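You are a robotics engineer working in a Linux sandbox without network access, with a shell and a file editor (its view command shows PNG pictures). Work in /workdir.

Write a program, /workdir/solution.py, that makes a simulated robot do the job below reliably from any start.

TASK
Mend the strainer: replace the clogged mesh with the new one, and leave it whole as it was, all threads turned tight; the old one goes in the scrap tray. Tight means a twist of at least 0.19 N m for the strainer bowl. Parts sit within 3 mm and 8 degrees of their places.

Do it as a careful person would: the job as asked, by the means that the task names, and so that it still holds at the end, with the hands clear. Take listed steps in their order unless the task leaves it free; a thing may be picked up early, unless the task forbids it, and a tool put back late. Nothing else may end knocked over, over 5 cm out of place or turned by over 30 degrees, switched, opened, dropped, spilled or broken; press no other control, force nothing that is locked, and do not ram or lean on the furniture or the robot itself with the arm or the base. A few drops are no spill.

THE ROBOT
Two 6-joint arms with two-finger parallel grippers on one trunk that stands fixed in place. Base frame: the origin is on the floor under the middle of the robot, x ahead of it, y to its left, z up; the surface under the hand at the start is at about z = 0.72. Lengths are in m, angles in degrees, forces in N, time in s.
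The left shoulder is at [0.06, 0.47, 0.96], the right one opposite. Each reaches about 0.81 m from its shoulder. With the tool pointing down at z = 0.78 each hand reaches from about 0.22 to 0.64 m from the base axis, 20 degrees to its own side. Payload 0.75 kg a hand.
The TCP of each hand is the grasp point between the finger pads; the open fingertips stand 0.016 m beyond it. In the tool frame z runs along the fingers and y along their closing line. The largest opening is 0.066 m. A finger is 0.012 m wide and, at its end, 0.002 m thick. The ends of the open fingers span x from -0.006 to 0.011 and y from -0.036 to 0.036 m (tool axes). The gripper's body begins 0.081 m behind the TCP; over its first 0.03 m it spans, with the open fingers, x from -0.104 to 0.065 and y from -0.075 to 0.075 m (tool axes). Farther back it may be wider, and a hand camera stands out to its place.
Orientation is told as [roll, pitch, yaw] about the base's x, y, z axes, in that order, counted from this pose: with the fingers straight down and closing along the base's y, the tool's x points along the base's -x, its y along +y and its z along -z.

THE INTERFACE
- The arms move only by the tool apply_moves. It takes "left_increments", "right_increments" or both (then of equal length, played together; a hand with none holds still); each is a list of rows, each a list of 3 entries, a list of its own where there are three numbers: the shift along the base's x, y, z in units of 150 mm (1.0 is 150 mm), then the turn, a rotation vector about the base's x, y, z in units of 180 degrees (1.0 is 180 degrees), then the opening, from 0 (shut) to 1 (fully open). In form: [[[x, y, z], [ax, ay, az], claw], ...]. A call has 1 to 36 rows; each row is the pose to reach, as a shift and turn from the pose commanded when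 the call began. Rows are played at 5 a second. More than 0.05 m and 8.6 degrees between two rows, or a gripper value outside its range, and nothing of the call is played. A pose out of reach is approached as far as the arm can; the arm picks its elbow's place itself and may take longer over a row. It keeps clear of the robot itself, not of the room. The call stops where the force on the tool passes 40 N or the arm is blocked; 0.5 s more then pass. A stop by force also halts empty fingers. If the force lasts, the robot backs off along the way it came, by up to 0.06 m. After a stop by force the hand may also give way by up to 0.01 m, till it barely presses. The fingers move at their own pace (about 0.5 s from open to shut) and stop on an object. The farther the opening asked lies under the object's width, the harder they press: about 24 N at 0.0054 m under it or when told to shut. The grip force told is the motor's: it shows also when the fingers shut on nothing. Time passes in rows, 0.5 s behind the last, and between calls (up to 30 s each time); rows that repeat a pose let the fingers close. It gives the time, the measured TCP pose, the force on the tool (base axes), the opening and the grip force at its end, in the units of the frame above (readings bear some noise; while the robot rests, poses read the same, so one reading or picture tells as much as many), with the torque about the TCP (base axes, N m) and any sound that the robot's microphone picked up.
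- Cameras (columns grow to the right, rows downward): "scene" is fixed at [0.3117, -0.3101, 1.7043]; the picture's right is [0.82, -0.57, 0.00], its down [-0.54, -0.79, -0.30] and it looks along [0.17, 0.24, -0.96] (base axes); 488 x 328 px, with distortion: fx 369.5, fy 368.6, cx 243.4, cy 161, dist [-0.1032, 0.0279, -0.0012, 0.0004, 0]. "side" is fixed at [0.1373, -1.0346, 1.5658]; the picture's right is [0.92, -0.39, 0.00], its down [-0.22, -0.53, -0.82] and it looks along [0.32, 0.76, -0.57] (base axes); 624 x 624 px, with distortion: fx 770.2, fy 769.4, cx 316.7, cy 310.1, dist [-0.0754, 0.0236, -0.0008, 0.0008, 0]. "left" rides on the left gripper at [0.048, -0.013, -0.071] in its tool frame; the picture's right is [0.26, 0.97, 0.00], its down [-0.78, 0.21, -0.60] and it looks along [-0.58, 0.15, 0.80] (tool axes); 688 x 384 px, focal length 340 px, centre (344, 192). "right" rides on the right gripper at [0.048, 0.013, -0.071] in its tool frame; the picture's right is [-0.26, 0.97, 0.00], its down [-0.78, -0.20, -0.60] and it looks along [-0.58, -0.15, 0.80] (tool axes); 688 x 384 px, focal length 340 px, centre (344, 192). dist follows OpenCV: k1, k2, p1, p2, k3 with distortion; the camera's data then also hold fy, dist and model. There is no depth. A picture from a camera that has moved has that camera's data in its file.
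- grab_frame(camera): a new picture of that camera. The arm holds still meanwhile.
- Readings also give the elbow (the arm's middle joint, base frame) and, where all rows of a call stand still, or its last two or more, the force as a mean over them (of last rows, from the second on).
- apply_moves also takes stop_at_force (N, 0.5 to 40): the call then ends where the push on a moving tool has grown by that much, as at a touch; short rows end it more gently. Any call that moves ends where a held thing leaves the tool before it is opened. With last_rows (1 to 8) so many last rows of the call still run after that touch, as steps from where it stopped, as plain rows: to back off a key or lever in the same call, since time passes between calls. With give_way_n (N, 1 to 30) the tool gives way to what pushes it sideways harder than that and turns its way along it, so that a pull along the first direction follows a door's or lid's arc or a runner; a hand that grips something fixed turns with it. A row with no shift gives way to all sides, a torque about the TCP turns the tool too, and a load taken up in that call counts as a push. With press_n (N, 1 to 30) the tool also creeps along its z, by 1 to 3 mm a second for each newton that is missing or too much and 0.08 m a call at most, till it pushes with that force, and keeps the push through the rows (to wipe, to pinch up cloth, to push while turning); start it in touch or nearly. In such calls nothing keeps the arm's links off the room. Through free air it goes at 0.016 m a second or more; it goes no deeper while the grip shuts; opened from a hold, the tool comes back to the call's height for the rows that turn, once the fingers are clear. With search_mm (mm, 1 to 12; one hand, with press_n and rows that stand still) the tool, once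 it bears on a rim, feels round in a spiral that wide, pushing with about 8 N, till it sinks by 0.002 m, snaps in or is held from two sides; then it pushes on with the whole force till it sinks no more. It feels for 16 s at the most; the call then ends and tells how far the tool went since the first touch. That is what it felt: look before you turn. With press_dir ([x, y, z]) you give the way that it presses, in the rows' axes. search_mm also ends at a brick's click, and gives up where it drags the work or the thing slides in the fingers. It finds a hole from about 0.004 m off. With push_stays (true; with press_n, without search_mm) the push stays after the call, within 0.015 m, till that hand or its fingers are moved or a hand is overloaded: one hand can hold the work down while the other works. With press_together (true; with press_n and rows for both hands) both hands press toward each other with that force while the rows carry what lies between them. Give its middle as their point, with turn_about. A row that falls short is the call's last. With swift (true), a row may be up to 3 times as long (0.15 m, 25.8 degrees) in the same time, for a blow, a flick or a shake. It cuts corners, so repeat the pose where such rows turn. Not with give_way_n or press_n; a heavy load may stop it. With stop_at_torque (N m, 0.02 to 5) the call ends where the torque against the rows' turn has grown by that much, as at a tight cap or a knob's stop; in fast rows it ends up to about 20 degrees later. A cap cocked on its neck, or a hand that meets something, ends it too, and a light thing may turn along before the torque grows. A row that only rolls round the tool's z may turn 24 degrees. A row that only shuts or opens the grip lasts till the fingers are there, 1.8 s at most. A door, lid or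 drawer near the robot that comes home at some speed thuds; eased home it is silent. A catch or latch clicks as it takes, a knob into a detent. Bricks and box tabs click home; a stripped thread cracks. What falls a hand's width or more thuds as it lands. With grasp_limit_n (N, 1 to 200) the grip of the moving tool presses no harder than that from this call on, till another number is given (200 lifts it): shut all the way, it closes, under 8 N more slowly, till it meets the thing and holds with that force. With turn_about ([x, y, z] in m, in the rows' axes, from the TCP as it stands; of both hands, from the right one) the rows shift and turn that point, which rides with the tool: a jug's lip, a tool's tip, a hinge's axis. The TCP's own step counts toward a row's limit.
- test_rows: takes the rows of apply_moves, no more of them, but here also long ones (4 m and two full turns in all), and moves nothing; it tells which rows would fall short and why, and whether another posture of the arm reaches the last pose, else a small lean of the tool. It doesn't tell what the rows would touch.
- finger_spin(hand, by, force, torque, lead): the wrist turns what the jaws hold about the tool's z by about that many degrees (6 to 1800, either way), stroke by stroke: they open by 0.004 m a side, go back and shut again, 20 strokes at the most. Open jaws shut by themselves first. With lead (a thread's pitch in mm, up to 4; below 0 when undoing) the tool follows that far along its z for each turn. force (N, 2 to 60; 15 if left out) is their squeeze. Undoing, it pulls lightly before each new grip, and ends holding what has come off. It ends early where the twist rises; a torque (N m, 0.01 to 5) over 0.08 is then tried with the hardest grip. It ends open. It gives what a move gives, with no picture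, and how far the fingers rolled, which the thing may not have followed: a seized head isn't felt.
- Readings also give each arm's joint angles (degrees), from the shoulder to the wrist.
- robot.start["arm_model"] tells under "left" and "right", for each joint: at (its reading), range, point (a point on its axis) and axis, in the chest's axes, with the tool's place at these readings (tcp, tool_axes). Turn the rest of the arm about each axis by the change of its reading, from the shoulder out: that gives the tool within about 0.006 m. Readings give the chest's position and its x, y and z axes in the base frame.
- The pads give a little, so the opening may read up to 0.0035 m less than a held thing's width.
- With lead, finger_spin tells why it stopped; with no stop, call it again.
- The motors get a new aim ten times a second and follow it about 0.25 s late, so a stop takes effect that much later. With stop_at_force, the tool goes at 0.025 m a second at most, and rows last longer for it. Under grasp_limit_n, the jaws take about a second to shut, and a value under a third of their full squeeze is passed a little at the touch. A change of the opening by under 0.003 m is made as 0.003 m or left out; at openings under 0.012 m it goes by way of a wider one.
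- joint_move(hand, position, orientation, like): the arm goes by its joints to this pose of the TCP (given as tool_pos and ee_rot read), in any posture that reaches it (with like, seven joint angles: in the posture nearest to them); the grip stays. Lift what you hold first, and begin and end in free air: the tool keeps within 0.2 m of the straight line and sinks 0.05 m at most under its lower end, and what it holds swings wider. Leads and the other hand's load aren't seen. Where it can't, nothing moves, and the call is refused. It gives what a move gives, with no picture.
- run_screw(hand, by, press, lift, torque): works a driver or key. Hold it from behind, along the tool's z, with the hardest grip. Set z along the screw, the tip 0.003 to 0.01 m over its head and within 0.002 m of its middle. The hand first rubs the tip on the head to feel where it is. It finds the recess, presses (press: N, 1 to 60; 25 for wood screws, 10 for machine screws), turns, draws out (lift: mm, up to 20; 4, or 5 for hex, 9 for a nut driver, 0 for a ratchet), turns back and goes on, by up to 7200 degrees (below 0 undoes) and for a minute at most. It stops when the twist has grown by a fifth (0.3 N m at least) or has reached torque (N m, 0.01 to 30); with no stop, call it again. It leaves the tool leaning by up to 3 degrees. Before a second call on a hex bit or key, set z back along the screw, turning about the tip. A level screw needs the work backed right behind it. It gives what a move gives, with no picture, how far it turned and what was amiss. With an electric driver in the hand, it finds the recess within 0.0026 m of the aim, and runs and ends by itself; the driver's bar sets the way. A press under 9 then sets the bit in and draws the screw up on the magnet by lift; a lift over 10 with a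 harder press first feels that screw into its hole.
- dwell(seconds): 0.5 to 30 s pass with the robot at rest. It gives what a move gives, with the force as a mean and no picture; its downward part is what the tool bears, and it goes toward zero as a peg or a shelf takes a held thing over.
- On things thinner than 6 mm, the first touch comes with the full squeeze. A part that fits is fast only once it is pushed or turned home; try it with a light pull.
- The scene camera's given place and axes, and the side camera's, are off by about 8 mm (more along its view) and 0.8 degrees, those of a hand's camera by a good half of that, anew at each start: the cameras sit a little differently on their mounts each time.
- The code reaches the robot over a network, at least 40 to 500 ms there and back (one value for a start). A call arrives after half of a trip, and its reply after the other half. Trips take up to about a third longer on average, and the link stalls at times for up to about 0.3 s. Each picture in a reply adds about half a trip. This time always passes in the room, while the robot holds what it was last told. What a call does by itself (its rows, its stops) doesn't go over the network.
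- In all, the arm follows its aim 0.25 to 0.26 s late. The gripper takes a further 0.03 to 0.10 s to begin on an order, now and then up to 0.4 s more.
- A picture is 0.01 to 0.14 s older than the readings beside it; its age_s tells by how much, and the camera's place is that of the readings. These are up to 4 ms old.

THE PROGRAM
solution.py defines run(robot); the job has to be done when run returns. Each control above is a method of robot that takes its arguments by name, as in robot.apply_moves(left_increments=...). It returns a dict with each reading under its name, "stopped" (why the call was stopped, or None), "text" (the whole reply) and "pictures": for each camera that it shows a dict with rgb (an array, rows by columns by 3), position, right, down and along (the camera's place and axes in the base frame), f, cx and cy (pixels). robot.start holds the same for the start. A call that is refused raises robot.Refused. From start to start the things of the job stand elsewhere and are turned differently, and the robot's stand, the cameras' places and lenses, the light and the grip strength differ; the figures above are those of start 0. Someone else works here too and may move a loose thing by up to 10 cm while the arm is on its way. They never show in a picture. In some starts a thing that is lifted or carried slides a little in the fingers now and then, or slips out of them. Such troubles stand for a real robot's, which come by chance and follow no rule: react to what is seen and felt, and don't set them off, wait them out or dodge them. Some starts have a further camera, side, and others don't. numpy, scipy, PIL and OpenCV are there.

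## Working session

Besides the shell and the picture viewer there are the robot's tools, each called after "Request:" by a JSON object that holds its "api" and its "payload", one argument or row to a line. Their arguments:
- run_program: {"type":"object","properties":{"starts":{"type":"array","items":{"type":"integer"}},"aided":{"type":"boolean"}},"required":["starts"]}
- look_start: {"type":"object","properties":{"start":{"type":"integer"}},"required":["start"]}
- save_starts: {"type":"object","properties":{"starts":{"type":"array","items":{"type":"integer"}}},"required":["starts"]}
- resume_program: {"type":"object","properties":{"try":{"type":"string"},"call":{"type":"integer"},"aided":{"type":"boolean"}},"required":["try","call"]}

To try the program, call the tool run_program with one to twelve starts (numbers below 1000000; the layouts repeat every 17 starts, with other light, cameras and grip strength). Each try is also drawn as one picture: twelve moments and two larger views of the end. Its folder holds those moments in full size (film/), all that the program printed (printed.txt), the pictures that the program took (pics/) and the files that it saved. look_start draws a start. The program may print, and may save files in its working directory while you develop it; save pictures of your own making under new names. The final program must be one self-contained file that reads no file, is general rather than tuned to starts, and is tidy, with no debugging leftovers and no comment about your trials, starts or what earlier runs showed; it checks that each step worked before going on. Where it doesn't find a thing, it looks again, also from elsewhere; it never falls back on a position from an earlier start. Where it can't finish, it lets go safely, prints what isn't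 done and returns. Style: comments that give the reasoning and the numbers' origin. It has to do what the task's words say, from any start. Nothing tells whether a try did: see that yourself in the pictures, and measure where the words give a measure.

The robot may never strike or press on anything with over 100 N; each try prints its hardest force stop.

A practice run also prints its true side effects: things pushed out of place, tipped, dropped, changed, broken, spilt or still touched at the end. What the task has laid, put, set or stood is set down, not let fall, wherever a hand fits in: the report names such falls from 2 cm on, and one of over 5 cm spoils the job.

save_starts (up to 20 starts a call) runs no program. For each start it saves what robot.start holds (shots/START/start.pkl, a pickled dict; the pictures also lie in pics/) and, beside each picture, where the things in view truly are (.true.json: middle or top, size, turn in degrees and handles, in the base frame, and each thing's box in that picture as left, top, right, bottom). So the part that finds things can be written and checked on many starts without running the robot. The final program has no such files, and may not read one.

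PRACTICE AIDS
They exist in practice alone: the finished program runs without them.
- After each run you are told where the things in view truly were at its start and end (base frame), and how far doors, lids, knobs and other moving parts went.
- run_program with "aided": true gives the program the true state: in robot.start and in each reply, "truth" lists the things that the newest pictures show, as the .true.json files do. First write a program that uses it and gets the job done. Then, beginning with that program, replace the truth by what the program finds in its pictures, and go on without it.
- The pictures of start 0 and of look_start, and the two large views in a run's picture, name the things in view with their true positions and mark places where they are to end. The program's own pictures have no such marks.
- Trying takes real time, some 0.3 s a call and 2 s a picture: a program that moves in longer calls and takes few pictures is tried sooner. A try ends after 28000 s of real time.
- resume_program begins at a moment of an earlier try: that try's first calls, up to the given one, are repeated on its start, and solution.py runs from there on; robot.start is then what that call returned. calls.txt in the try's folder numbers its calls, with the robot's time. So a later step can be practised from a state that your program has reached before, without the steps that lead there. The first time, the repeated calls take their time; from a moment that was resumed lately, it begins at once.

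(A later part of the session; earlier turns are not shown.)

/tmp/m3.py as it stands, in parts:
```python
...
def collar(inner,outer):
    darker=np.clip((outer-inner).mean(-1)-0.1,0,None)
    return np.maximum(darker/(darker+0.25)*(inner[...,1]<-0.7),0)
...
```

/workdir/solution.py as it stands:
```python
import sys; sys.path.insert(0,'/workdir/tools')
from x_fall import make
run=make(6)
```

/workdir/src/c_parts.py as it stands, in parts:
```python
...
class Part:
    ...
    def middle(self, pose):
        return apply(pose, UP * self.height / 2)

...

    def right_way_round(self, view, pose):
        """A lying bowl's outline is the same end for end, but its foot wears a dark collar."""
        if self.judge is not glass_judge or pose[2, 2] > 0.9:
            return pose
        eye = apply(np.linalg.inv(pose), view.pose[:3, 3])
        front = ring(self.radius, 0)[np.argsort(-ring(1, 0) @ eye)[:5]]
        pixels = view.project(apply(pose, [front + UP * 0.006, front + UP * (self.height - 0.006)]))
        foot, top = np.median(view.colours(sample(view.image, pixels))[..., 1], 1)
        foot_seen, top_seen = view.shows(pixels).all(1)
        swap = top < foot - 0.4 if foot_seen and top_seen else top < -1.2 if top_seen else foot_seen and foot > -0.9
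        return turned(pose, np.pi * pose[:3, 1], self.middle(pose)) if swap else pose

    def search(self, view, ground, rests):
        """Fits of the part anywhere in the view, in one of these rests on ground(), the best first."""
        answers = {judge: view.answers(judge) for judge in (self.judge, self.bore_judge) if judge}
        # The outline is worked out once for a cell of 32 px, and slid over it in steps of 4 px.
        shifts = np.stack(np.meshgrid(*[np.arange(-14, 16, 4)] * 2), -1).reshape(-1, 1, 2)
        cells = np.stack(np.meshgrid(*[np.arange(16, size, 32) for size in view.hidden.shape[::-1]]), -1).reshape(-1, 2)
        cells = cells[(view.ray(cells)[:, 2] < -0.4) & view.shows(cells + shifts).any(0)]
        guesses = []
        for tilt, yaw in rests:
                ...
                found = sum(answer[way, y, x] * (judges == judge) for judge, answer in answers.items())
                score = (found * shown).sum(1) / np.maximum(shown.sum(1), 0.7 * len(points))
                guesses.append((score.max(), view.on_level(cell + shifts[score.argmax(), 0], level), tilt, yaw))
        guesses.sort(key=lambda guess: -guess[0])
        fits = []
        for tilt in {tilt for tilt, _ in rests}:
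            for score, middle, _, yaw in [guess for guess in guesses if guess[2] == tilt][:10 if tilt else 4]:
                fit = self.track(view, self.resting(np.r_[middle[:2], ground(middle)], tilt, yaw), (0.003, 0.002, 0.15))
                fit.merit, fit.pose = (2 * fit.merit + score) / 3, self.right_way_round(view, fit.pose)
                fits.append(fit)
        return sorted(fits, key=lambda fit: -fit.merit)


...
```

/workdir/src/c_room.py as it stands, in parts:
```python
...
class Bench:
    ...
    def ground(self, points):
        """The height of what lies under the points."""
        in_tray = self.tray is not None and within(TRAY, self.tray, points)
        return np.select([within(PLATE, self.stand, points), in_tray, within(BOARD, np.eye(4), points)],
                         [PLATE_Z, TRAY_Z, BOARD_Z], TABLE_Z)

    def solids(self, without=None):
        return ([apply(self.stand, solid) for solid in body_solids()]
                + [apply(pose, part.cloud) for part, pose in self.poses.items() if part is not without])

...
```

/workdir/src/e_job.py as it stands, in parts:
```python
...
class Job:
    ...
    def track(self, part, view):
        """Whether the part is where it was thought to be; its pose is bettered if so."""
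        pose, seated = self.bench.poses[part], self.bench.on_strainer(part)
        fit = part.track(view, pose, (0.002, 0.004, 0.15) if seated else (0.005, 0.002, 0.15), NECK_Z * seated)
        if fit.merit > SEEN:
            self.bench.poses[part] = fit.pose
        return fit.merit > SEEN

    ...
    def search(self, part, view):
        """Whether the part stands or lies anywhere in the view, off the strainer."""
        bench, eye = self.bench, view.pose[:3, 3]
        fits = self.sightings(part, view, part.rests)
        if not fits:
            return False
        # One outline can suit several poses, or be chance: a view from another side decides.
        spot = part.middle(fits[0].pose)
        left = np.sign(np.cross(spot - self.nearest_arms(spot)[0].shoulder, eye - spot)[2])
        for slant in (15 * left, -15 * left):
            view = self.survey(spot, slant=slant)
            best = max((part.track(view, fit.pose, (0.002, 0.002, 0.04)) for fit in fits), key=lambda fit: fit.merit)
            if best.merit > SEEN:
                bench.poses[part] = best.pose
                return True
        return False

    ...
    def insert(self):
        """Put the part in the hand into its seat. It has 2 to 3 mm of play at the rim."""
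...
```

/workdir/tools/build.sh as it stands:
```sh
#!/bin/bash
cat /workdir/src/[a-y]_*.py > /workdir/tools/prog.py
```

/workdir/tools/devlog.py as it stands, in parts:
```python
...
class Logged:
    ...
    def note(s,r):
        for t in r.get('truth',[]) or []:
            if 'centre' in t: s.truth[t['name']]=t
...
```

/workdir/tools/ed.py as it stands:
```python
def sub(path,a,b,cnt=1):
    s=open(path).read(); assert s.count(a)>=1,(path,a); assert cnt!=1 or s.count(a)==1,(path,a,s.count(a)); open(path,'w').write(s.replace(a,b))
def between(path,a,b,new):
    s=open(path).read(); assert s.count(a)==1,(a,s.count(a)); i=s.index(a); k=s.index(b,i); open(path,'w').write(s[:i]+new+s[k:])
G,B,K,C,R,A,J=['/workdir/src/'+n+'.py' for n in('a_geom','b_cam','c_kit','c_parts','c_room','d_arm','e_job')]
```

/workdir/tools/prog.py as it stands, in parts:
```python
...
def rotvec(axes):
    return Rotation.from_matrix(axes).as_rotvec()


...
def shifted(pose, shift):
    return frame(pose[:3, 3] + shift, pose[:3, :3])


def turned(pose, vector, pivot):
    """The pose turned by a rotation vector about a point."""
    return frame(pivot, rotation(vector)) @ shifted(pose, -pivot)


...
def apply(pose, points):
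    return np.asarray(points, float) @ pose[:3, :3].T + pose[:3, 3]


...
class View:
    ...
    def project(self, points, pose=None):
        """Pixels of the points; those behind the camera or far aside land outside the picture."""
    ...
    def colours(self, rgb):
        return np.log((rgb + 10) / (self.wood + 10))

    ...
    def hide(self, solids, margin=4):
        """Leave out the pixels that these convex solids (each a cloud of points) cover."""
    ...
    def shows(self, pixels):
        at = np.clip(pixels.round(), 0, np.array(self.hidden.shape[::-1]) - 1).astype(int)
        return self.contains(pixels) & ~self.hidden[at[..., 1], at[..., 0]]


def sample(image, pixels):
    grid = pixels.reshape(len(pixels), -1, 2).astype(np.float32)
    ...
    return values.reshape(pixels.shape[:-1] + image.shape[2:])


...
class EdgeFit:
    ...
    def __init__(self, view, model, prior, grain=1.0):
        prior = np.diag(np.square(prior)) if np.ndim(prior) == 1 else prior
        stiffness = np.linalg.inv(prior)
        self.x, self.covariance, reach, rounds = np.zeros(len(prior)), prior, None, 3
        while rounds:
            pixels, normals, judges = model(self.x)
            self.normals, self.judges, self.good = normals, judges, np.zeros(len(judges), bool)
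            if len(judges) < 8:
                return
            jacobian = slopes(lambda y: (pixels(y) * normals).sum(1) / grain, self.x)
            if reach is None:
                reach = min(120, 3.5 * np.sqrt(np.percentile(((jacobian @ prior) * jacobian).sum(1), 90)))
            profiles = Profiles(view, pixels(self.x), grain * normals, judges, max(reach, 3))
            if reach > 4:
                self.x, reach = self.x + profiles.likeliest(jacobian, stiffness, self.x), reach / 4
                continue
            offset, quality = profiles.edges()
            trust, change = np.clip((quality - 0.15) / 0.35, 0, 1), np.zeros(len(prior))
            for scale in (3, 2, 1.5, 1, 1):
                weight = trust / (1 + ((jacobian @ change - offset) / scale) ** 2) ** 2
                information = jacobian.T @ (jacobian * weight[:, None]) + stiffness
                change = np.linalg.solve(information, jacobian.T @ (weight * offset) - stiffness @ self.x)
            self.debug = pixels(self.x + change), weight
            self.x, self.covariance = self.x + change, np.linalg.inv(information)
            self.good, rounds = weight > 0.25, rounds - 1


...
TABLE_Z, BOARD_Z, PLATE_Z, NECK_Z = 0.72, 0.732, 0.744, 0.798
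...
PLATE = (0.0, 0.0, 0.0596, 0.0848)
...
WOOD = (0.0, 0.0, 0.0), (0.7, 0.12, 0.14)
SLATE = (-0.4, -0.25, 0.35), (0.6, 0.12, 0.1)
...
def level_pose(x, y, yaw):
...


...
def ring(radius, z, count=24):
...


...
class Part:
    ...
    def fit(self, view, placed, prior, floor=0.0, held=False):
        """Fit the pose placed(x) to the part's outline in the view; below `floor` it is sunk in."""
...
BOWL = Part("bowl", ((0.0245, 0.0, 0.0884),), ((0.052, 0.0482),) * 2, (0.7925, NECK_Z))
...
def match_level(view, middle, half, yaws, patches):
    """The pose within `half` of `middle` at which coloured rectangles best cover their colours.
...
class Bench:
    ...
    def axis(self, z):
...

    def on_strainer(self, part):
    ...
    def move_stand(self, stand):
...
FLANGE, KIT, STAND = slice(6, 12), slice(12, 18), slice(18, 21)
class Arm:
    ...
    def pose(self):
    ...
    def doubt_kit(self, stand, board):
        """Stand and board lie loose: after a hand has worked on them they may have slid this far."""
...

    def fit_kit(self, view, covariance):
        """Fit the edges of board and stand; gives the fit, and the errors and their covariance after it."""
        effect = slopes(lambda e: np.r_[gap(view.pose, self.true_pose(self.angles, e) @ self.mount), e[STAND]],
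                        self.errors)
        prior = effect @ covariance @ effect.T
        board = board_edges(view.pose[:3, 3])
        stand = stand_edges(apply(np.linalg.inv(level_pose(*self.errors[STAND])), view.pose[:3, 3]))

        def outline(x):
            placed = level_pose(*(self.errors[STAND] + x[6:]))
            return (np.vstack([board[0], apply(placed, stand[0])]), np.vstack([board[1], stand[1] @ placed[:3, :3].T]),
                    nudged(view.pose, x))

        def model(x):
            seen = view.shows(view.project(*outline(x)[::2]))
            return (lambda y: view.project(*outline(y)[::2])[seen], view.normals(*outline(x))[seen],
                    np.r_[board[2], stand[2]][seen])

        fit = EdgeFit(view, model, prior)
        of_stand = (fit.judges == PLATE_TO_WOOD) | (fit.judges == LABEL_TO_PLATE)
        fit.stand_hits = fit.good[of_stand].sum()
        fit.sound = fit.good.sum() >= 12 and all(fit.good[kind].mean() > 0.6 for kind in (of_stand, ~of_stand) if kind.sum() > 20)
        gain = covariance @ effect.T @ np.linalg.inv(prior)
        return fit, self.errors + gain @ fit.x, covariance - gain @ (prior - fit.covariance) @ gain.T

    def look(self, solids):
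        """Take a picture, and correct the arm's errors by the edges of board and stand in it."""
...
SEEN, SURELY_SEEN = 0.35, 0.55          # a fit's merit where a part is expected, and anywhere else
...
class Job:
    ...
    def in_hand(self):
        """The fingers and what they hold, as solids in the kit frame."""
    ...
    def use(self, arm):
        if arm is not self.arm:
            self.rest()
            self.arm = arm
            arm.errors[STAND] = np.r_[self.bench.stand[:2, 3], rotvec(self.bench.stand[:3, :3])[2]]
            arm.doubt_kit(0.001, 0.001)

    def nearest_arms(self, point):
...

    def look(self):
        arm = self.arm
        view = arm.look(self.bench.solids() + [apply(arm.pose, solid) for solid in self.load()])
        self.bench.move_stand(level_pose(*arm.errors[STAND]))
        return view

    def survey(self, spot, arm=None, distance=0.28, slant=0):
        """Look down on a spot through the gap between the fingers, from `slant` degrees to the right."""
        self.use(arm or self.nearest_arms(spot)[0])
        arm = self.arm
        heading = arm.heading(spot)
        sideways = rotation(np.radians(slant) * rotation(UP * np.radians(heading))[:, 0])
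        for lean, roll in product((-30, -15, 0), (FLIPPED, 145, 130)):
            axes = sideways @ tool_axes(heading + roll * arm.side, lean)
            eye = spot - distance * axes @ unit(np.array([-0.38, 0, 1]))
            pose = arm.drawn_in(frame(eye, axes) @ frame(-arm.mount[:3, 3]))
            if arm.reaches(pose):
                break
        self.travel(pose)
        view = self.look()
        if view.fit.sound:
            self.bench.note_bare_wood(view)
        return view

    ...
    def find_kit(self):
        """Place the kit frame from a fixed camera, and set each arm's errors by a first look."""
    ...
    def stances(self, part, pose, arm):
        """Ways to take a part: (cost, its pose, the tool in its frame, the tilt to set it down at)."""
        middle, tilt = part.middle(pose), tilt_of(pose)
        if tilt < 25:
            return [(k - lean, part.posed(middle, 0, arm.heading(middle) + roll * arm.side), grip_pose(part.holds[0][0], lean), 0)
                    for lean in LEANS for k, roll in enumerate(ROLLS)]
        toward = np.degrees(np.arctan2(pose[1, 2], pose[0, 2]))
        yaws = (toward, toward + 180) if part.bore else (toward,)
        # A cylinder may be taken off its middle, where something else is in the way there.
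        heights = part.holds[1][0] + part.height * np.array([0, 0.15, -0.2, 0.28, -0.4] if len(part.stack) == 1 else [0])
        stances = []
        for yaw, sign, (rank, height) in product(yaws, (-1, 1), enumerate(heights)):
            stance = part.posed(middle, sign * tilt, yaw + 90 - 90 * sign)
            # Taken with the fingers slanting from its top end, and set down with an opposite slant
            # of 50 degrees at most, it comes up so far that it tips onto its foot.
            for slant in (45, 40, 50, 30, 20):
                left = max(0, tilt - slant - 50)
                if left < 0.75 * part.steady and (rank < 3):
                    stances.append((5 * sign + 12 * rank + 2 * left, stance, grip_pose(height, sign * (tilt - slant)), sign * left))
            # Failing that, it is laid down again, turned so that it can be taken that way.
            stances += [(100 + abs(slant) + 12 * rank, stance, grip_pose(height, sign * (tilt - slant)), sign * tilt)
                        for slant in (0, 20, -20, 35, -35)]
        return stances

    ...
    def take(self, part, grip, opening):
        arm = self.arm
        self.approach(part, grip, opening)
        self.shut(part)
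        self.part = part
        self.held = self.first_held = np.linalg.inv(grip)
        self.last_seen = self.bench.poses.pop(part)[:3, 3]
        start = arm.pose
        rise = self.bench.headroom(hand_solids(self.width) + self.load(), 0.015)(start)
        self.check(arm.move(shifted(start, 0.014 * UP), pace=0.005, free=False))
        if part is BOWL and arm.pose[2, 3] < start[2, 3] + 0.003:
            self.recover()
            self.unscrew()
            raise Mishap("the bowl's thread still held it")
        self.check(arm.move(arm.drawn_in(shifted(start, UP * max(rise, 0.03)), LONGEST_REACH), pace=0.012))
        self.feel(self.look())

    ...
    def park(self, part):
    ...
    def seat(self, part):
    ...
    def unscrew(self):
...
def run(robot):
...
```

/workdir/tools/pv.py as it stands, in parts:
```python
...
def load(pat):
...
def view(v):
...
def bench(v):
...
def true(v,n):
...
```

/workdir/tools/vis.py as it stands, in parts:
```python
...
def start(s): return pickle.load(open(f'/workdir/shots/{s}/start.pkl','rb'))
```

View /workdir/view/m1.png

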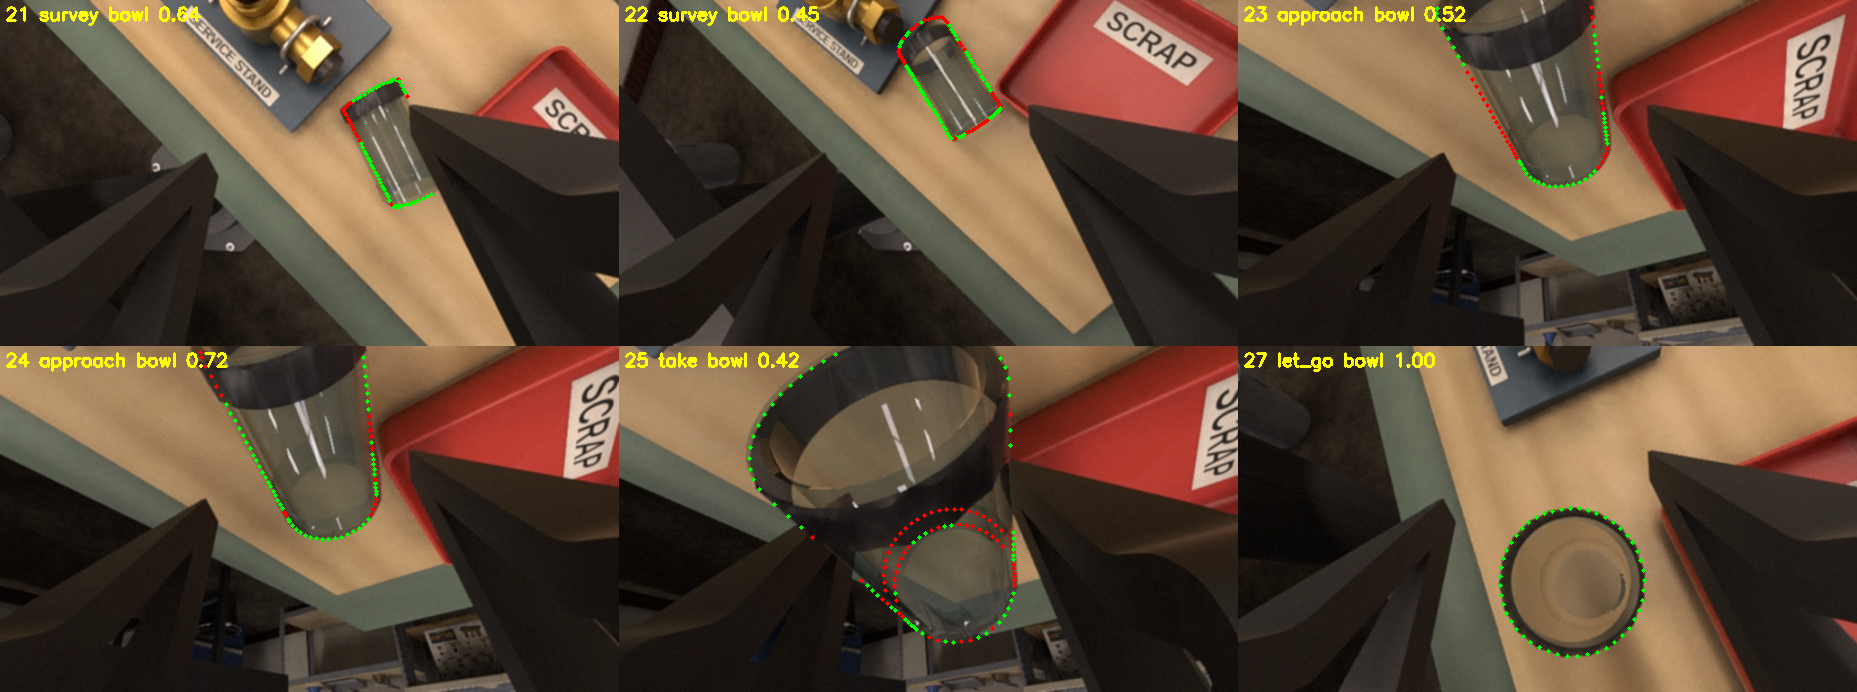

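View /workdir/view/m.png

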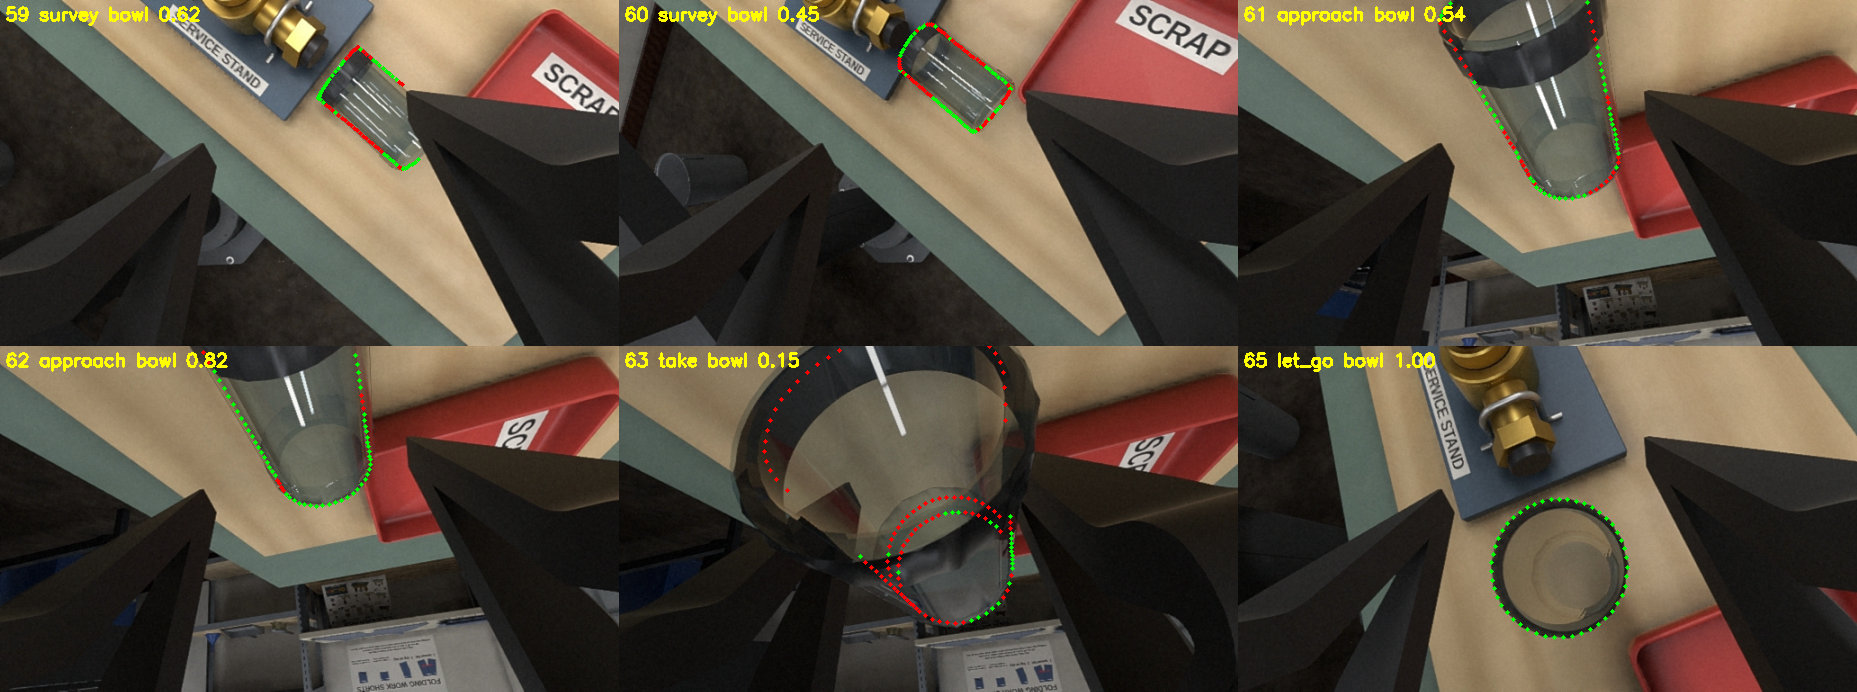

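```bash
cd /workdir; cat > /tmp/c1.py <<'E'
import sys; sys.path.insert(0,'/workdir/tools')
from pv import *
UP=P.UP; B=P.BOWL
def shades(w,pose):
    eye=P.apply(np.linalg.inv(pose),w.pose[:3,3])
    front=P.ring(B.radius,0)[np.argsort(-P.ring(1,0)@eye)[:7]]
    out=[]
    band=np.linspace(.003,.012,4)
    for hs in (band,B.height-band,np.linspace(.03,.06,4)):
        px=w.project(P.apply(pose,front[:,None]+np.outer(hs,UP)))
        s=w.shows(px); c=w.colours(P.sample(w.image,px))[...,1][s]
        out.append((np.median(c) if len(c) else np.nan,s.mean()))
    return out
for pat in ('036','03[0-5]','02'):
  for v in load(pat):
    if v.get('part') or 'fits' not in v or v.get('S') is None: continue
    fs=[f for f in v['fits'] if f[0]=='bowl' and abs(f[1][2,2])<.5 and f[2]>.35]
    c,t=true(v,'bowl')
    if not fs or c is None or not 50<t<130: continue
    f=max(fs,key=lambda f:f[2])
    if np.linalg.norm(B.middle(f[1])-c)>.025: continue
    s=shades(view(v),f[1])
    print(v['id'][:3],v['id'][9:],v['tag'][:4],'%.2f'%f[2],' '.join('%5.2f(%.1f)'%x for x in s),' d %5.2f %5.2f'%(s[0][0]-s[2][0],s[1][0]-s[2][0]))
E
python3 /tmp/c1.py 2>&1 | cut -c1-100 | awk 'NR<=150'
```

```text
036 252#21 surv 0.64 -0.34(0.6) -0.87(1.0) -0.38(0.7)  d  0.04 -0.49
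036 252#22 surv 0.45 -0.43(1.0) -0.96(1.0) -0.46(1.0)  d  0.04 -0.49
036 252#23 appr 0.52 -0.43(1.0) -1.08(1.0) -0.49(1.0)  d  0.06 -0.59
036 252#24 appr 0.72 -0.43(1.0) -1.05(1.0) -0.38(1.0)  d -0.05 -0.67
036 252#34 surv 0.82 -1.10(1.0) -0.43(1.0) -0.47(1.0)  d -0.63  0.04
036 252#35 surv 0.47 -0.92(1.0) -0.16(1.0) -0.38(1.0)  d -0.54  0.22
036 252#36 appr 0.64 -0.94(1.0) -0.61(0.9) -0.62(1.0)  d -0.32  0.01
036 252#37 appr 0.67 -0.97(1.0) -0.64(0.6) -0.61(1.0)  d -0.36 -0.03
036 253#21 surv 0.68 -0.74(0.4) -1.05(1.0) -0.40(0.8)  d -0.35 -0.65
036 253#22 surv 0.39 -0.46(1.0) -1.07(1.0) -0.53(1.0)  d  0.07 -0.54
036 253#24 surv 0.57 -0.51(1.0) -1.09(1.0) -0.49(1.0)  d -0.03 -0.60
036 253#25 appr 0.39 -0.59(1.0)   nan(0.0) -0.39(0.7)  d -0.20   nan
036 253#26 appr 0.50 -0.65(1.0)   nan(0.0) -0.39(0.3)  d -0.26   nan
036 253#35 surv 0.71 -0.87(0.9) -0.37(1.0) -0.39(1.0)  d -0.49  0.02
036 253#36 surv 0.59 -0.94(1.0) -0.31(1.0) -0.39(1.0)  d -0.55  0.08
036 253#37 appr 0.56 -1.01(1.0) -0.45(0.0) -0.66(1.0)  d -0.35  0.21
036 253#58 surv 0.66 -0.24(0.7) -0.97(1.0) -0.30(0.9)  d  0.05 -0.68
036 253#59 surv 0.58 -0.35(1.0) -1.02(1.0) -0.35(1.0)  d -0.01 -0.67
036 253#60 appr 0.49 -0.33(1.0) -1.60(0.1) -0.45(1.0)  d  0.12 -1.15
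036 253#61 appr 0.45 -0.45(1.0)   nan(0.0) -0.48(0.9)  d  0.03   nan
036 253#86 surv 0.51 -0.94(0.5) -0.43(1.0) -0.43(1.0)  d -0.52 -0.01
036 253#87 surv 0.55 -0.98(1.0) -0.46(1.0) -0.43(1.0)  d -0.55 -0.03
036 253#89 surv 0.44 -1.03(1.0) -0.45(1.0) -0.54(1.0)  d -0.50  0.09
036 253#91 surv 0.38 -1.08(0.9) -0.45(1.0) -0.42(1.0)  d -0.67 -0.03
036 253#92 appr 0.38 -1.03(1.0)   nan(0.0) -0.84(0.7)  d -0.19   nan
036 254#22 surv 0.65 -0.81(1.0) -0.33(1.0) -0.34(1.0)  d -0.47  0.01
036 254#23 surv 0.65 -0.74(1.0) -0.52(1.0) -0.39(1.0)  d -0.35 -0.13
036 254#24 appr 0.71 -0.89(1.0) -0.44(0.3) -0.81(1.0)  d -0.08  0.37
036 254#25 appr 0.55 -0.90(1.0)   nan(0.0) -0.92(0.8)  d  0.02   nan
036 254#32 surv 0.74 -0.65(0.1) -0.94(1.0) -0.36(0.8)  d -0.29 -0.58
036 254#33 surv 0.50 -0.40(1.0) -1.02(1.0) -0.52(1.0)  d  0.11 -0.51
036 254#34 appr 0.49 -0.72(1.0) -0.44(1.0) -0.49(1.0)  d -0.23  0.05
036 254#35 appr 0.60 -0.63(1.0)   nan(0.0) -0.39(1.0)  d -0.24   nan
036 254#36 appr 0.58 -0.68(1.0)   nan(0.0) -0.39(0.9)  d -0.29   nan
036 254#37 surv 0.60 -0.30(1.0) -0.97(1.0) -0.46(1.0)  d  0.16 -0.51
036 254#38 appr 0.48 -0.45(0.4) -0.76(1.0) -0.58(1.0)  d  0.13 -0.18
036 254#39 appr 0.57 -0.47(0.9) -1.05(1.0) -0.56(1.0)  d  0.09 -0.49
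036 254#40 appr 0.50   nan(0.0) -1.06(1.0) -0.59(1.0)  d   nan -0.47
036 254#43 let_ 0.39 -0.27(0.7) -1.01(1.0) -0.53(1.0)  d  0.26 -0.47
036 254#45 surv 0.69 -0.96(1.0) -0.19(1.0) -0.31(1.0)  d -0.66  0.11
036 254#46 surv 0.67 -0.86(1.0) -0.28(1.0) -0.34(1.0)  d -0.51  0.06
036 254#47 appr 0.47 -1.04(1.0) -0.41(1.0) -0.54(1.0)  d -0.50  0.12
036 254#50 let_ 0.60 -1.04(1.0) -0.47(1.0) -0.43(1.0)  d -0.62 -0.05
036 254#51 appr 0.62 -1.01(1.0) -0.45(0.9) -0.47(1.0)  d -0.54  0.02
036 254#54 let_ 0.76 -1.04(1.0) -0.55(0.5) -0.47(1.0)  d -0.56 -0.08
036 254#55 appr 0.54 -1.00(1.0)   nan(0.0) -0.57(0.7)  d -0.43   nan
036 254#56 surv 0.69 -0.43(1.0) -0.92(1.0) -0.31(1.0)  d -0.11 -0.61
036 254#57 surv 0.73 -0.91(1.0) -0.47(1.0) -0.34(1.0)  d -0.57 -0.14
036 254#58 appr 0.36 -1.04(1.0) -0.30(1.0) -0.45(1.0)  d -0.59  0.14
036 254#59 appr 0.66 -0.47(0.9) -0.34(1.0) -0.45(1.0)  d -0.02  0.11
036 254#62 let_ 0.43 -0.96(0.9) -0.37(1.0) -0.42(1.0)  d -0.54  0.05
036 254#63 appr 0.48 -0.86(1.0)   nan(0.0) -0.23(0.5)  d -0.63   nan
036 254#64 appr 0.55 -0.63(1.0)   nan(0.0) -0.29(0.6)  d -0.35   nan
036 254#65 surv 0.71 -1.09(0.4) -0.40(1.0) -0.31(1.0)  d -0.77 -0.09
036 254#66 surv 0.82 -0.90(1.0) -0.42(1.0) -0.33(1.0)  d -0.56 -0.09
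036 254#67 appr 0.50 -0.90(1.0)   nan(0.0) -0.49(0.9)  d -0.41   nan
036 254#68 appr 0.41 -0.92(1.0)   nan(0.0) -0.46(0.6)  d -0.47   nan
036 254#69 appr 0.50 -0.69(1.0)   nan(0.0) -0.41(0.5)  d -0.28   nan
036 255#33 surv 0.63 -0.95(1.0) -0.26(1.0) -0.37(1.0)  d -0.58  0.11
036 255#34 surv 0.38 -0.98(1.0) -0.44(1.0) -0.49(1.0)  d -0.49  0.04
036 255#35 appr 0.54 -0.90(1.0)   nan(0.0) -0.88(1.0)  d -0.02   nan
036 255#43 surv 0.81 -0.87(1.0) -0.34(1.0) -0.37(1.0)  d -0.49  0.03
036 255#44 surv 0.51 -0.97(1.0) -0.44(1.0) -0.40(1.0)  d -0.57 -0.03
036 255#45 appr 0.67 -0.93(1.0) -0.59(0.6) -1.06(1.0)  d  0.12  0.46
036 255#46 appr 0.67 -0.93(1.0)   nan(0.0) -1.06(0.9)  d  0.13   nan
036 255#59 surv 0.62 -0.28(0.3) -0.84(1.0) -0.21(0.9)  d -0.07 -0.63
036 255#60 surv 0.45 -0.40(1.0) -1.00(1.0) -0.53(1.0)  d  0.12 -0.47
036 255#61 appr 0.54 -0.41(1.0) -0.82(0.9) -0.37(1.0)  d -0.03 -0.44
036 255#62 appr 0.82 -0.45(1.0) -0.98(0.2) -0.41(1.0)  d -0.03 -0.57
036 255#78 surv 0.64 -1.07(0.4) -0.42(1.0) -0.37(1.0)  d -0.70 -0.05
036 255#79 surv 0.57 -1.01(1.0) -0.25(1.0) -0.38(1.0)  d -0.63  0.12
036 255#80 appr 0.82 -0.31(0.4) -0.34(1.0) -0.36(1.0)  d  0.05  0.02
036 255#81 appr 0.82 -0.13(0.0) -0.36(1.0) -0.35(1.0)  d  0.22 -0.01
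036 255#84 let_ 0.84   nan(0.0) -0.37(1.0) -0.39(1.0)  d   nan  0.02
036 255#85 appr 0.48 -0.89(1.0)   nan(0.0) -0.24(0.9)  d -0.65   nan
036 255#86 appr 0.52 -0.85(1.0) -0.56(0.4) -0.26(1.0)  d -0.60 -0.30
036 255#87 appr 0.70 -0.77(1.0)   nan(0.0) -0.27(0.9)  d -0.49   nan
036 255#100 surv 0.65 -0.35(0.6) -0.96(1.0) -0.38(0.8)  d  0.03 -0.58
036 255#101 surv 0.51 -0.46(1.0) -0.95(1.0) -0.58(1.0)  d  0.12 -0.37
036 255#102 appr 0.42 -0.42(1.0) -1.02(0.1) -0.41(1.0)  d -0.00 -0.61
036 255#103 appr 0.67 -0.44(1.0)   nan(0.0) -0.45(1.0)  d  0.00   nan
036 265#21 surv 0.73 -0.79(1.0) -0.36(0.3) -0.41(0.7)  d -0.39  0.05
036 265#22 surv 0.50 -0.77(1.0) -0.48(1.0) -0.47(1.0)  d -0.29 -0.00
036 265#24 appr 0.75 -0.94(1.0) -0.51(0.2) -1.01(1.0)  d  0.07  0.50
036 265#25 appr 0.60 -0.94(1.0)   nan(0.0) -1.02(0.8)  d  0.08   nan
036 265#46 surv 0.78 -0.89(1.0) -0.27(1.0) -0.30(1.0)  d -0.59  0.03
036 265#47 surv 0.75 -0.92(1.0) -0.35(1.0) -0.40(1.0)  d -0.52  0.05
036 265#49 appr 0.66 -0.96(1.0)   nan(0.0) -0.71(0.7)  d -0.25   nan
036 265#50 appr 0.67 -0.98(1.0)   nan(0.0) -0.77(0.4)  d -0.21   nan
036 265#58 surv 0.72 -0.92(1.0) -0.40(0.6) -0.42(1.0)  d -0.50  0.02
036 265#59 surv 0.70 -0.93(1.0) -0.32(1.0) -0.38(1.0)  d -0.55  0.06
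036 265#61 appr 0.55   nan(0.0) -0.35(1.0) -0.41(0.9)  d   nan  0.06
036 265#62 appr 0.44   nan(0.0) -0.34(1.0) -0.42(0.5)  d   nan  0.08
036 265#65 let_ 0.45   nan(0.0) -0.49(1.0) -0.54(0.5)  d   nan  0.05
036 265#67 appr 0.65 -0.75(1.0)   nan(0.0) -0.50(0.9)  d -0.26   nan
036 265#84 surv 0.59 -0.93(1.0) -0.42(1.0) -0.45(1.0)  d -0.48  0.03
036 265#86 surv 0.49 -0.90(1.0) -0.42(1.0) -0.44(1.0)  d -0.47  0.02
036 265#88 appr 0.41 -0.85(1.0)   nan(0.0) -0.58(0.9)  d -0.26   nan
036 265#90 surv 0.46 -1.01(0.9) -0.43(1.0) -0.41(1.0)  d -0.60 -0.02
036 265#93 surv 0.48 -1.02(1.0) -0.41(1.0) -0.42(1.0)  d -0.60  0.01
036 265#96 surv 0.47 -0.99(1.0) -0.41(1.0) -0.43(1.0)  d -0.56  0.02
036 265#99 surv 0.51 -1.02(1.0) -0.42(1.0) -0.43(1.0)  d -0.59  0.01
036 265#102 surv 0.47 -1.04(1.0) -0.41(1.0) -0.41(1.0)  d -0.63  0.01
036 265#104 appr 0.39 -0.79(1.0)   nan(0.0) -0.89(0.6)  d  0.10   nan
036 265#105 appr 0.40 -0.76(1.0)   nan(0.0) -0.88(0.9)  d  0.12   nan
036 265#107 surv 0.44 -0.99(1.0) -0.40(1.0) -0.43(1.0)  d -0.56  0.03
036 265#109 appr 0.53 -0.84(1.0)   nan(0.0) -0.78(1.0)  d -0.06   nan
036 265#110 appr 0.43 -0.91(1.0)   nan(0.0) -0.80(0.6)  d -0.10   nan
036 265#114 surv 0.84 -0.41(0.1) -0.84(1.0) -0.41(0.9)  d  0.01 -0.42
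036 265#115 surv 0.73 -0.24(1.0) -1.00(1.0) -0.40(1.0)  d  0.16 -0.60
036 265#117 appr 0.67 -0.40(1.0) -1.16(0.2) -0.46(1.0)  d  0.06 -0.69
036 265#118 appr 0.47 -0.33(1.0)   nan(0.0) -0.38(0.9)  d  0.05   nan
036 265#136 surv 0.78   nan(0.0) -0.45(1.0) -0.50(0.9)  d   nan  0.06
036 265#137 surv 0.79 -1.01(1.0) -0.51(1.0) -0.44(1.0)  d -0.56 -0.07
036 265#139 appr 0.75 -0.78(1.0)   nan(0.0) -0.32(0.9)  d -0.45   nan
036 265#140 appr 0.69 -0.81(1.0)   nan(0.0) -0.30(0.9)  d -0.51   nan
Traceback (most recent call last):
  File "/tmp/c1.py", line 15, in <module>
    for v in load(pat):
             ~~~~^^^^^
  File "/workdir/tools/pv.py", line 9, in load
    for i,v in enumerate(pickle.load(open(d+'/views.pkl','rb'))): v['id']=d.split('/')[-1]+'#%d'%i; 
                                     ~~~~^^^^^^^^^^^^^^^^^^^^^
FileNotFoundError: [Errno 2] No such file or directory: '/workdir/runs/031_start209/views.pkl'
```

```bash
cd /workdir; cp -r src old/src_ctx7; cat tools/ed.py; cat > /tmp/e1.py <<'E'
import sys; sys.path.insert(0,'/workdir/tools')
from ed import *
between(C,'    def right_way_round','    def search(self, view, ground','''    def right_way_round(self, view, pose):
        """A lying bowl's outline is the same end for end, but its foot wears a dark collar."""
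        if self.judge is not glass_judge or pose[2, 2] > 0.9:
            return pose
        eye = apply(np.linalg.inv(pose), view.pose[:3, 3])
        front, band = ring(self.radius, 0)[np.argsort(-ring(1, 0) @ eye)[:7], None], np.linspace(0.003, 0.012, 4)
        pixels = view.project(apply(pose, [front + np.outer(heights, UP) for heights in (band, self.height - band)]))
        # The collar's brightness is about -1.0 and the glass's -0.4; what is hidden counts as halfway.
        foot, top = np.median(np.where(view.shows(pixels), view.colours(sample(view.image, pixels))[..., 1], -0.7), (1, 2))
        return turned(pose, np.pi * pose[:3, 1], self.middle(pose)) if top < foot else pose

''')
sub(C,'''                fit.merit, fit.pose = (2 * fit.merit + score) / 3, self.right_way_round(view, fit.pose)
''','''                fit.merit = (2 * fit.merit + score) / 3
''')
sub(R,'''    def solids(self, without=None):''','''    def note(self, part, pose, view):
        """Note where a part is seen. One picture tells little of how far off a lying part is, but the ground does."""
        if pose[2, 2] < 0.9:
            cloud, sight = apply(pose, part.cloud), view.pose[:3, 3] - part.middle(pose)
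            pose = shifted(pose, sight / sight[2] * max(0, self.ground(cloud).min() - cloud[:, 2].min()))
        self.poses[part] = pose

    def solids(self, without=None):''')
sub(J,'''            self.bench.poses[part] = fit.pose
        return fit.merit > SEEN''','''            self.bench.note(part, fit.pose, view)
        return fit.merit > SEEN''')
sub(J,'''                bench.poses[part] = best.pose
''','''                bench.note(part, part.right_way_round(view, best.pose), view)
''')
E
python3 /tmp/e1.py; tools/build.sh
cat > /tmp/c2.py <<'E'
import sys; sys.path.insert(0,'/workdir/tools')
from pv import *
UP=P.UP; B=P.BOWL; E=[]
for pat in ('036',):
  for v in load(pat):
    if v.get('part') or 'fits' not in v or v.get('S') is None: continue
    fs=[f for f in v['fits'] if f[0]=='bowl' and abs(f[1][2,2])<.5 and f[2]>.35]
    c,t=true(v,'bowl')
    if not fs or c is None or not 50<t<130: continue
    f=max(fs,key=lambda f:f[2])
    if np.linalg.norm(B.middle(f[1])-c)>.03: continue
    b=bench(v); w=view(v); b.note(B,f[1],w)
    e0,e1=B.middle(f[1])-c,B.middle(b.poses[B])-c
    E.append((np.linalg.norm(e0),np.linalg.norm(e1),v['tag'][:4]=='surv'))
    B.right_way_round(w,f[1])
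E=np.array(E)
for k in (0,1): print(k,np.percentile(E[E[:,2]==k,:2]*1e3,[25,50,75,90,100],axis=0).T.round(1))
E
python3 /tmp/c2.py
```

```text
def sub(path,a,b,cnt=1):
    s=open(path).read(); assert s.count(a)>=1,(path,a); assert cnt!=1 or s.count(a)==1,(path,a,s.count(a)); open(path,'w').write(s.replace(a,b))
def between(path,a,b,new):
    s=open(path).read(); assert s.count(a)==1,(a,s.count(a)); i=s.index(a); k=s.index(b,i); open(path,'w').write(s[:i]+new+s[k:])
G,B,K,C,R,A,J=['/workdir/src/'+n+'.py' for n in('a_geom','b_cam','c_kit','c_parts','c_room','d_arm','e_job')]
0 [[ 6.   9.3 13.1 21.  25.1]
 [ 3.8  6.4  9.2 13.3 25.1]]
1 [[ 3.7  9.1 12.5 16.2 19.4]
 [ 2.8  4.6  7.  10.8 17.2]]
```

```bash
cd /workdir; cat runs/03[0-6]*/printed.txt runs/028*/printed.txt | grep -c 'look#'; grep -H UNSOUND runs/03[0-6]*/printed.txt runs/028*/printed.txt | awk '{split($5,a,"/"); if (a[2]>30) print $1,$3,$5}' | cut -c6-; grep -H UNSOUND runs/03[0-6]*/printed.txt runs/028*/printed.txt | awk '{print $3}' | sort | uniq -c; cat tools/build.sh tools/wrapper.txt; cat tools/x_fall.py
```

```text
2943
030_start213/printed.txt:look#37 bring 22/43
030_start214/printed.txt:look#6 survey 91/110
030_start216/printed.txt:look#42 let_go 46/63
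033_start234/printed.txt:look#54 survey 73/86
036_start252/printed.txt:look#39 bring 44/66
036_start252/printed.txt:look#57 survey 64/78
036_start253/printed.txt:look#69 bring 14/46
036_start253/printed.txt:look#119 survey 70/92
036_start254/printed.txt:look#41 take 81/100
036_start255/printed.txt:look#64 bring 20/38
036_start255/printed.txt:look#82 take 20/32
036_start255/printed.txt:look#85 approach 41/71
036_start255/printed.txt:look#86 approach 35/64
036_start255/printed.txt:look#87 approach 33/68
      3 approach
     15 bring
      2 insert
      1 let_go
      4 survey
     11 take
      5 turn_bowl
#!/bin/bash
cat /workdir/src/[a-y]_*.py > /workdir/tools/prog.py
import sys; sys.path.insert(0,'/workdir/tools')
from dev import run
# development only: lets the bowl fall on its way, again and again, to exercise finding and righting it
import sys,numpy as np, dev, prog as P
S={}
def make(steps=6,salt=0):
    def main(rb):
        rng=np.random.default_rng(int(rb.start['pictures']['right']['rgb'].sum())+salt); j=P.Job(rb); follow=P.Arm.follow
        def F(a,poses,**k):
            if S.get('armed') and j.part is P.BOWL and sys._getframe(2).f_code.co_name=='bring':
                ok=[i for i,p in enumerate(poses) if (p@j.held)[2,3]>.785 and np.hypot(*(p@j.held)[:2,3])>.015]
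                if len(ok)>3:
                    S['armed']=False; follow(a,poses[:rng.choice(ok)+1],**k)
                    print('INJECT drop',dev.f((a.pose@j.held)[:3,3])); a.set_claw(1.0); return a.set_claw(0.0)
            return follow(a,poses,**k)
        P.Arm.follow=F
        j.find_kit(); j.unscrew()
        try:
            for k in range(steps):
                S['armed']=True; (j.seat if k%2 else j.park)(P.BOWL); print('STEP DONE',k)
        except (P.Trouble,P.Mishap) as e: print('Giving up',e)
    return lambda robot: dev.run(robot,main)
```

```bash
cd /workdir; cat > /tmp/e2.py <<'E'
import sys; sys.path.insert(0,'/workdir/tools')
from ed import *
sub(B,'''            self.debug = pixels(self.x + change), weight
''','')
between(J,'    def look(self):','    def survey(self','''    def look(self):
        """A picture from the hand at work, by which its pose and the stand's are corrected."""
        arm, bench = self.arm, self.bench
        solids = lambda: bench.solids() + [apply(arm.pose, solid) for solid in self.load()]
        view = arm.look(solids())
        if view.fit.stand_gone and arm.last_look is not None:
            # Its edges are not where they were, so its plate is sought by colour within 0.12 m.
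            view.hide(self.in_hand())
            stand, area = match_level(view, bench.axis(PLATE_Z), (0.12, 0.12), np.radians(np.arange(-40, 41, 4)),
                                      [(PLATE, SLATE, 1), (PLATE, WOOD, -1)])
            if area > 0.002:
                bench.move_stand(stand)
                arm.tell_stand(stand, 0.006)
                view = arm.look(solids())
        bench.move_stand(level_pose(*arm.errors[STAND]))
        return view

''')
sub(J,'''            arm.errors[STAND] = np.r_[self.bench.stand[:2, 3], rotvec(self.bench.stand[:3, :3])[2]]
            arm.doubt_kit(0.001, 0.001)
''','''            arm.tell_stand(self.bench.stand, 0.001)
''')
sub(A,'''    def fit_kit(self''','''    def tell_stand(self, stand, doubt):
        """Take over a pose of the stand that was found in another way, good to about `doubt`."""
        self.errors[STAND] = np.r_[stand[:2, 3], rotvec(stand[:3, :3])[2]]
        self.doubt_kit(doubt, 0.001)

    def fit_kit(self''')
sub(A,'''        fit.sound = fit.good.sum() >= 12 and all(fit.good[kind].mean() > 0.6 for kind in (of_stand, ~of_stand) if kind.sum() > 20)
''','''        fit.stand_gone = of_stand.sum() > 30 and fit.good[of_stand].mean() < 0.45
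        fit.sound = fit.good.sum() >= 12 and all(fit.good[kind].mean() > 0.6
                                                 for kind in (of_stand, ~of_stand) if kind.sum() > 20)
''')
sub(J,'and (rank < 3):','and rank < 3:')
sub(J,'''        self.part = part
        self.held = self.first_held''','''        threaded = part is BOWL and self.bench.on_strainer(part)
        self.part = part
        self.held = self.first_held''')
sub(J,'if part is BOWL and arm.pose[2, 3] <','if threaded and arm.pose[2, 3] <')
E
python3 /tmp/e2.py
cat > tools/build.sh <<'E'
#!/bin/bash
cd /workdir
cat src/[a-y]_*.py > tools/final.py
sed 's/^\( *\)self.x, self.covariance = self.x + change/\1self.debug = pixels(self.x + change), weight\n&/' tools/final.py > tools/prog.py
E
tools/build.sh; diff tools/final.py tools/prog.py
cat > tools/x_stand.py <<'E'
# development only: makes the program's belief about the stand jump, as if someone had moved the stand
import sys,numpy as np, dev, prog as P
def make(salt=0):
    def main(rb):
        rng=np.random.default_rng(int(rb.start['pictures']['right']['rgb'].sum())+salt); j=P.Job(rb)
        def jump():
            a=rng.uniform(0,2*np.pi); d=rng.uniform(.04,.1)*np.array([np.cos(a)*.6,np.sin(a),0])
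            j.bench.move_stand(P.shifted(j.bench.stand,d)); print('INJECT stand',dev.f(d))
            if j.arm: j.arm.errors[P.STAND][:2]+=d[:2]
        try:
            j.find_kit(); jump(); j.unscrew(); print('STEP DONE 0')
            j.park(P.BOWL); jump(); j.park(P.PLUG); print('STEP DONE 1')
            jump(); j.seat(P.PLUG); print('STEP DONE 2')
        except (P.Trouble,P.Mishap) as e: print('Giving up',e)
    return lambda robot: dev.run(robot,main)
E
printf "import sys; sys.path.insert(0,'/workdir/tools')\nfrom x_stand import make\nrun=make(0)\n" > solution.py
```

```text
273a274
>             self.debug = pixels(self.x + change), weight
```

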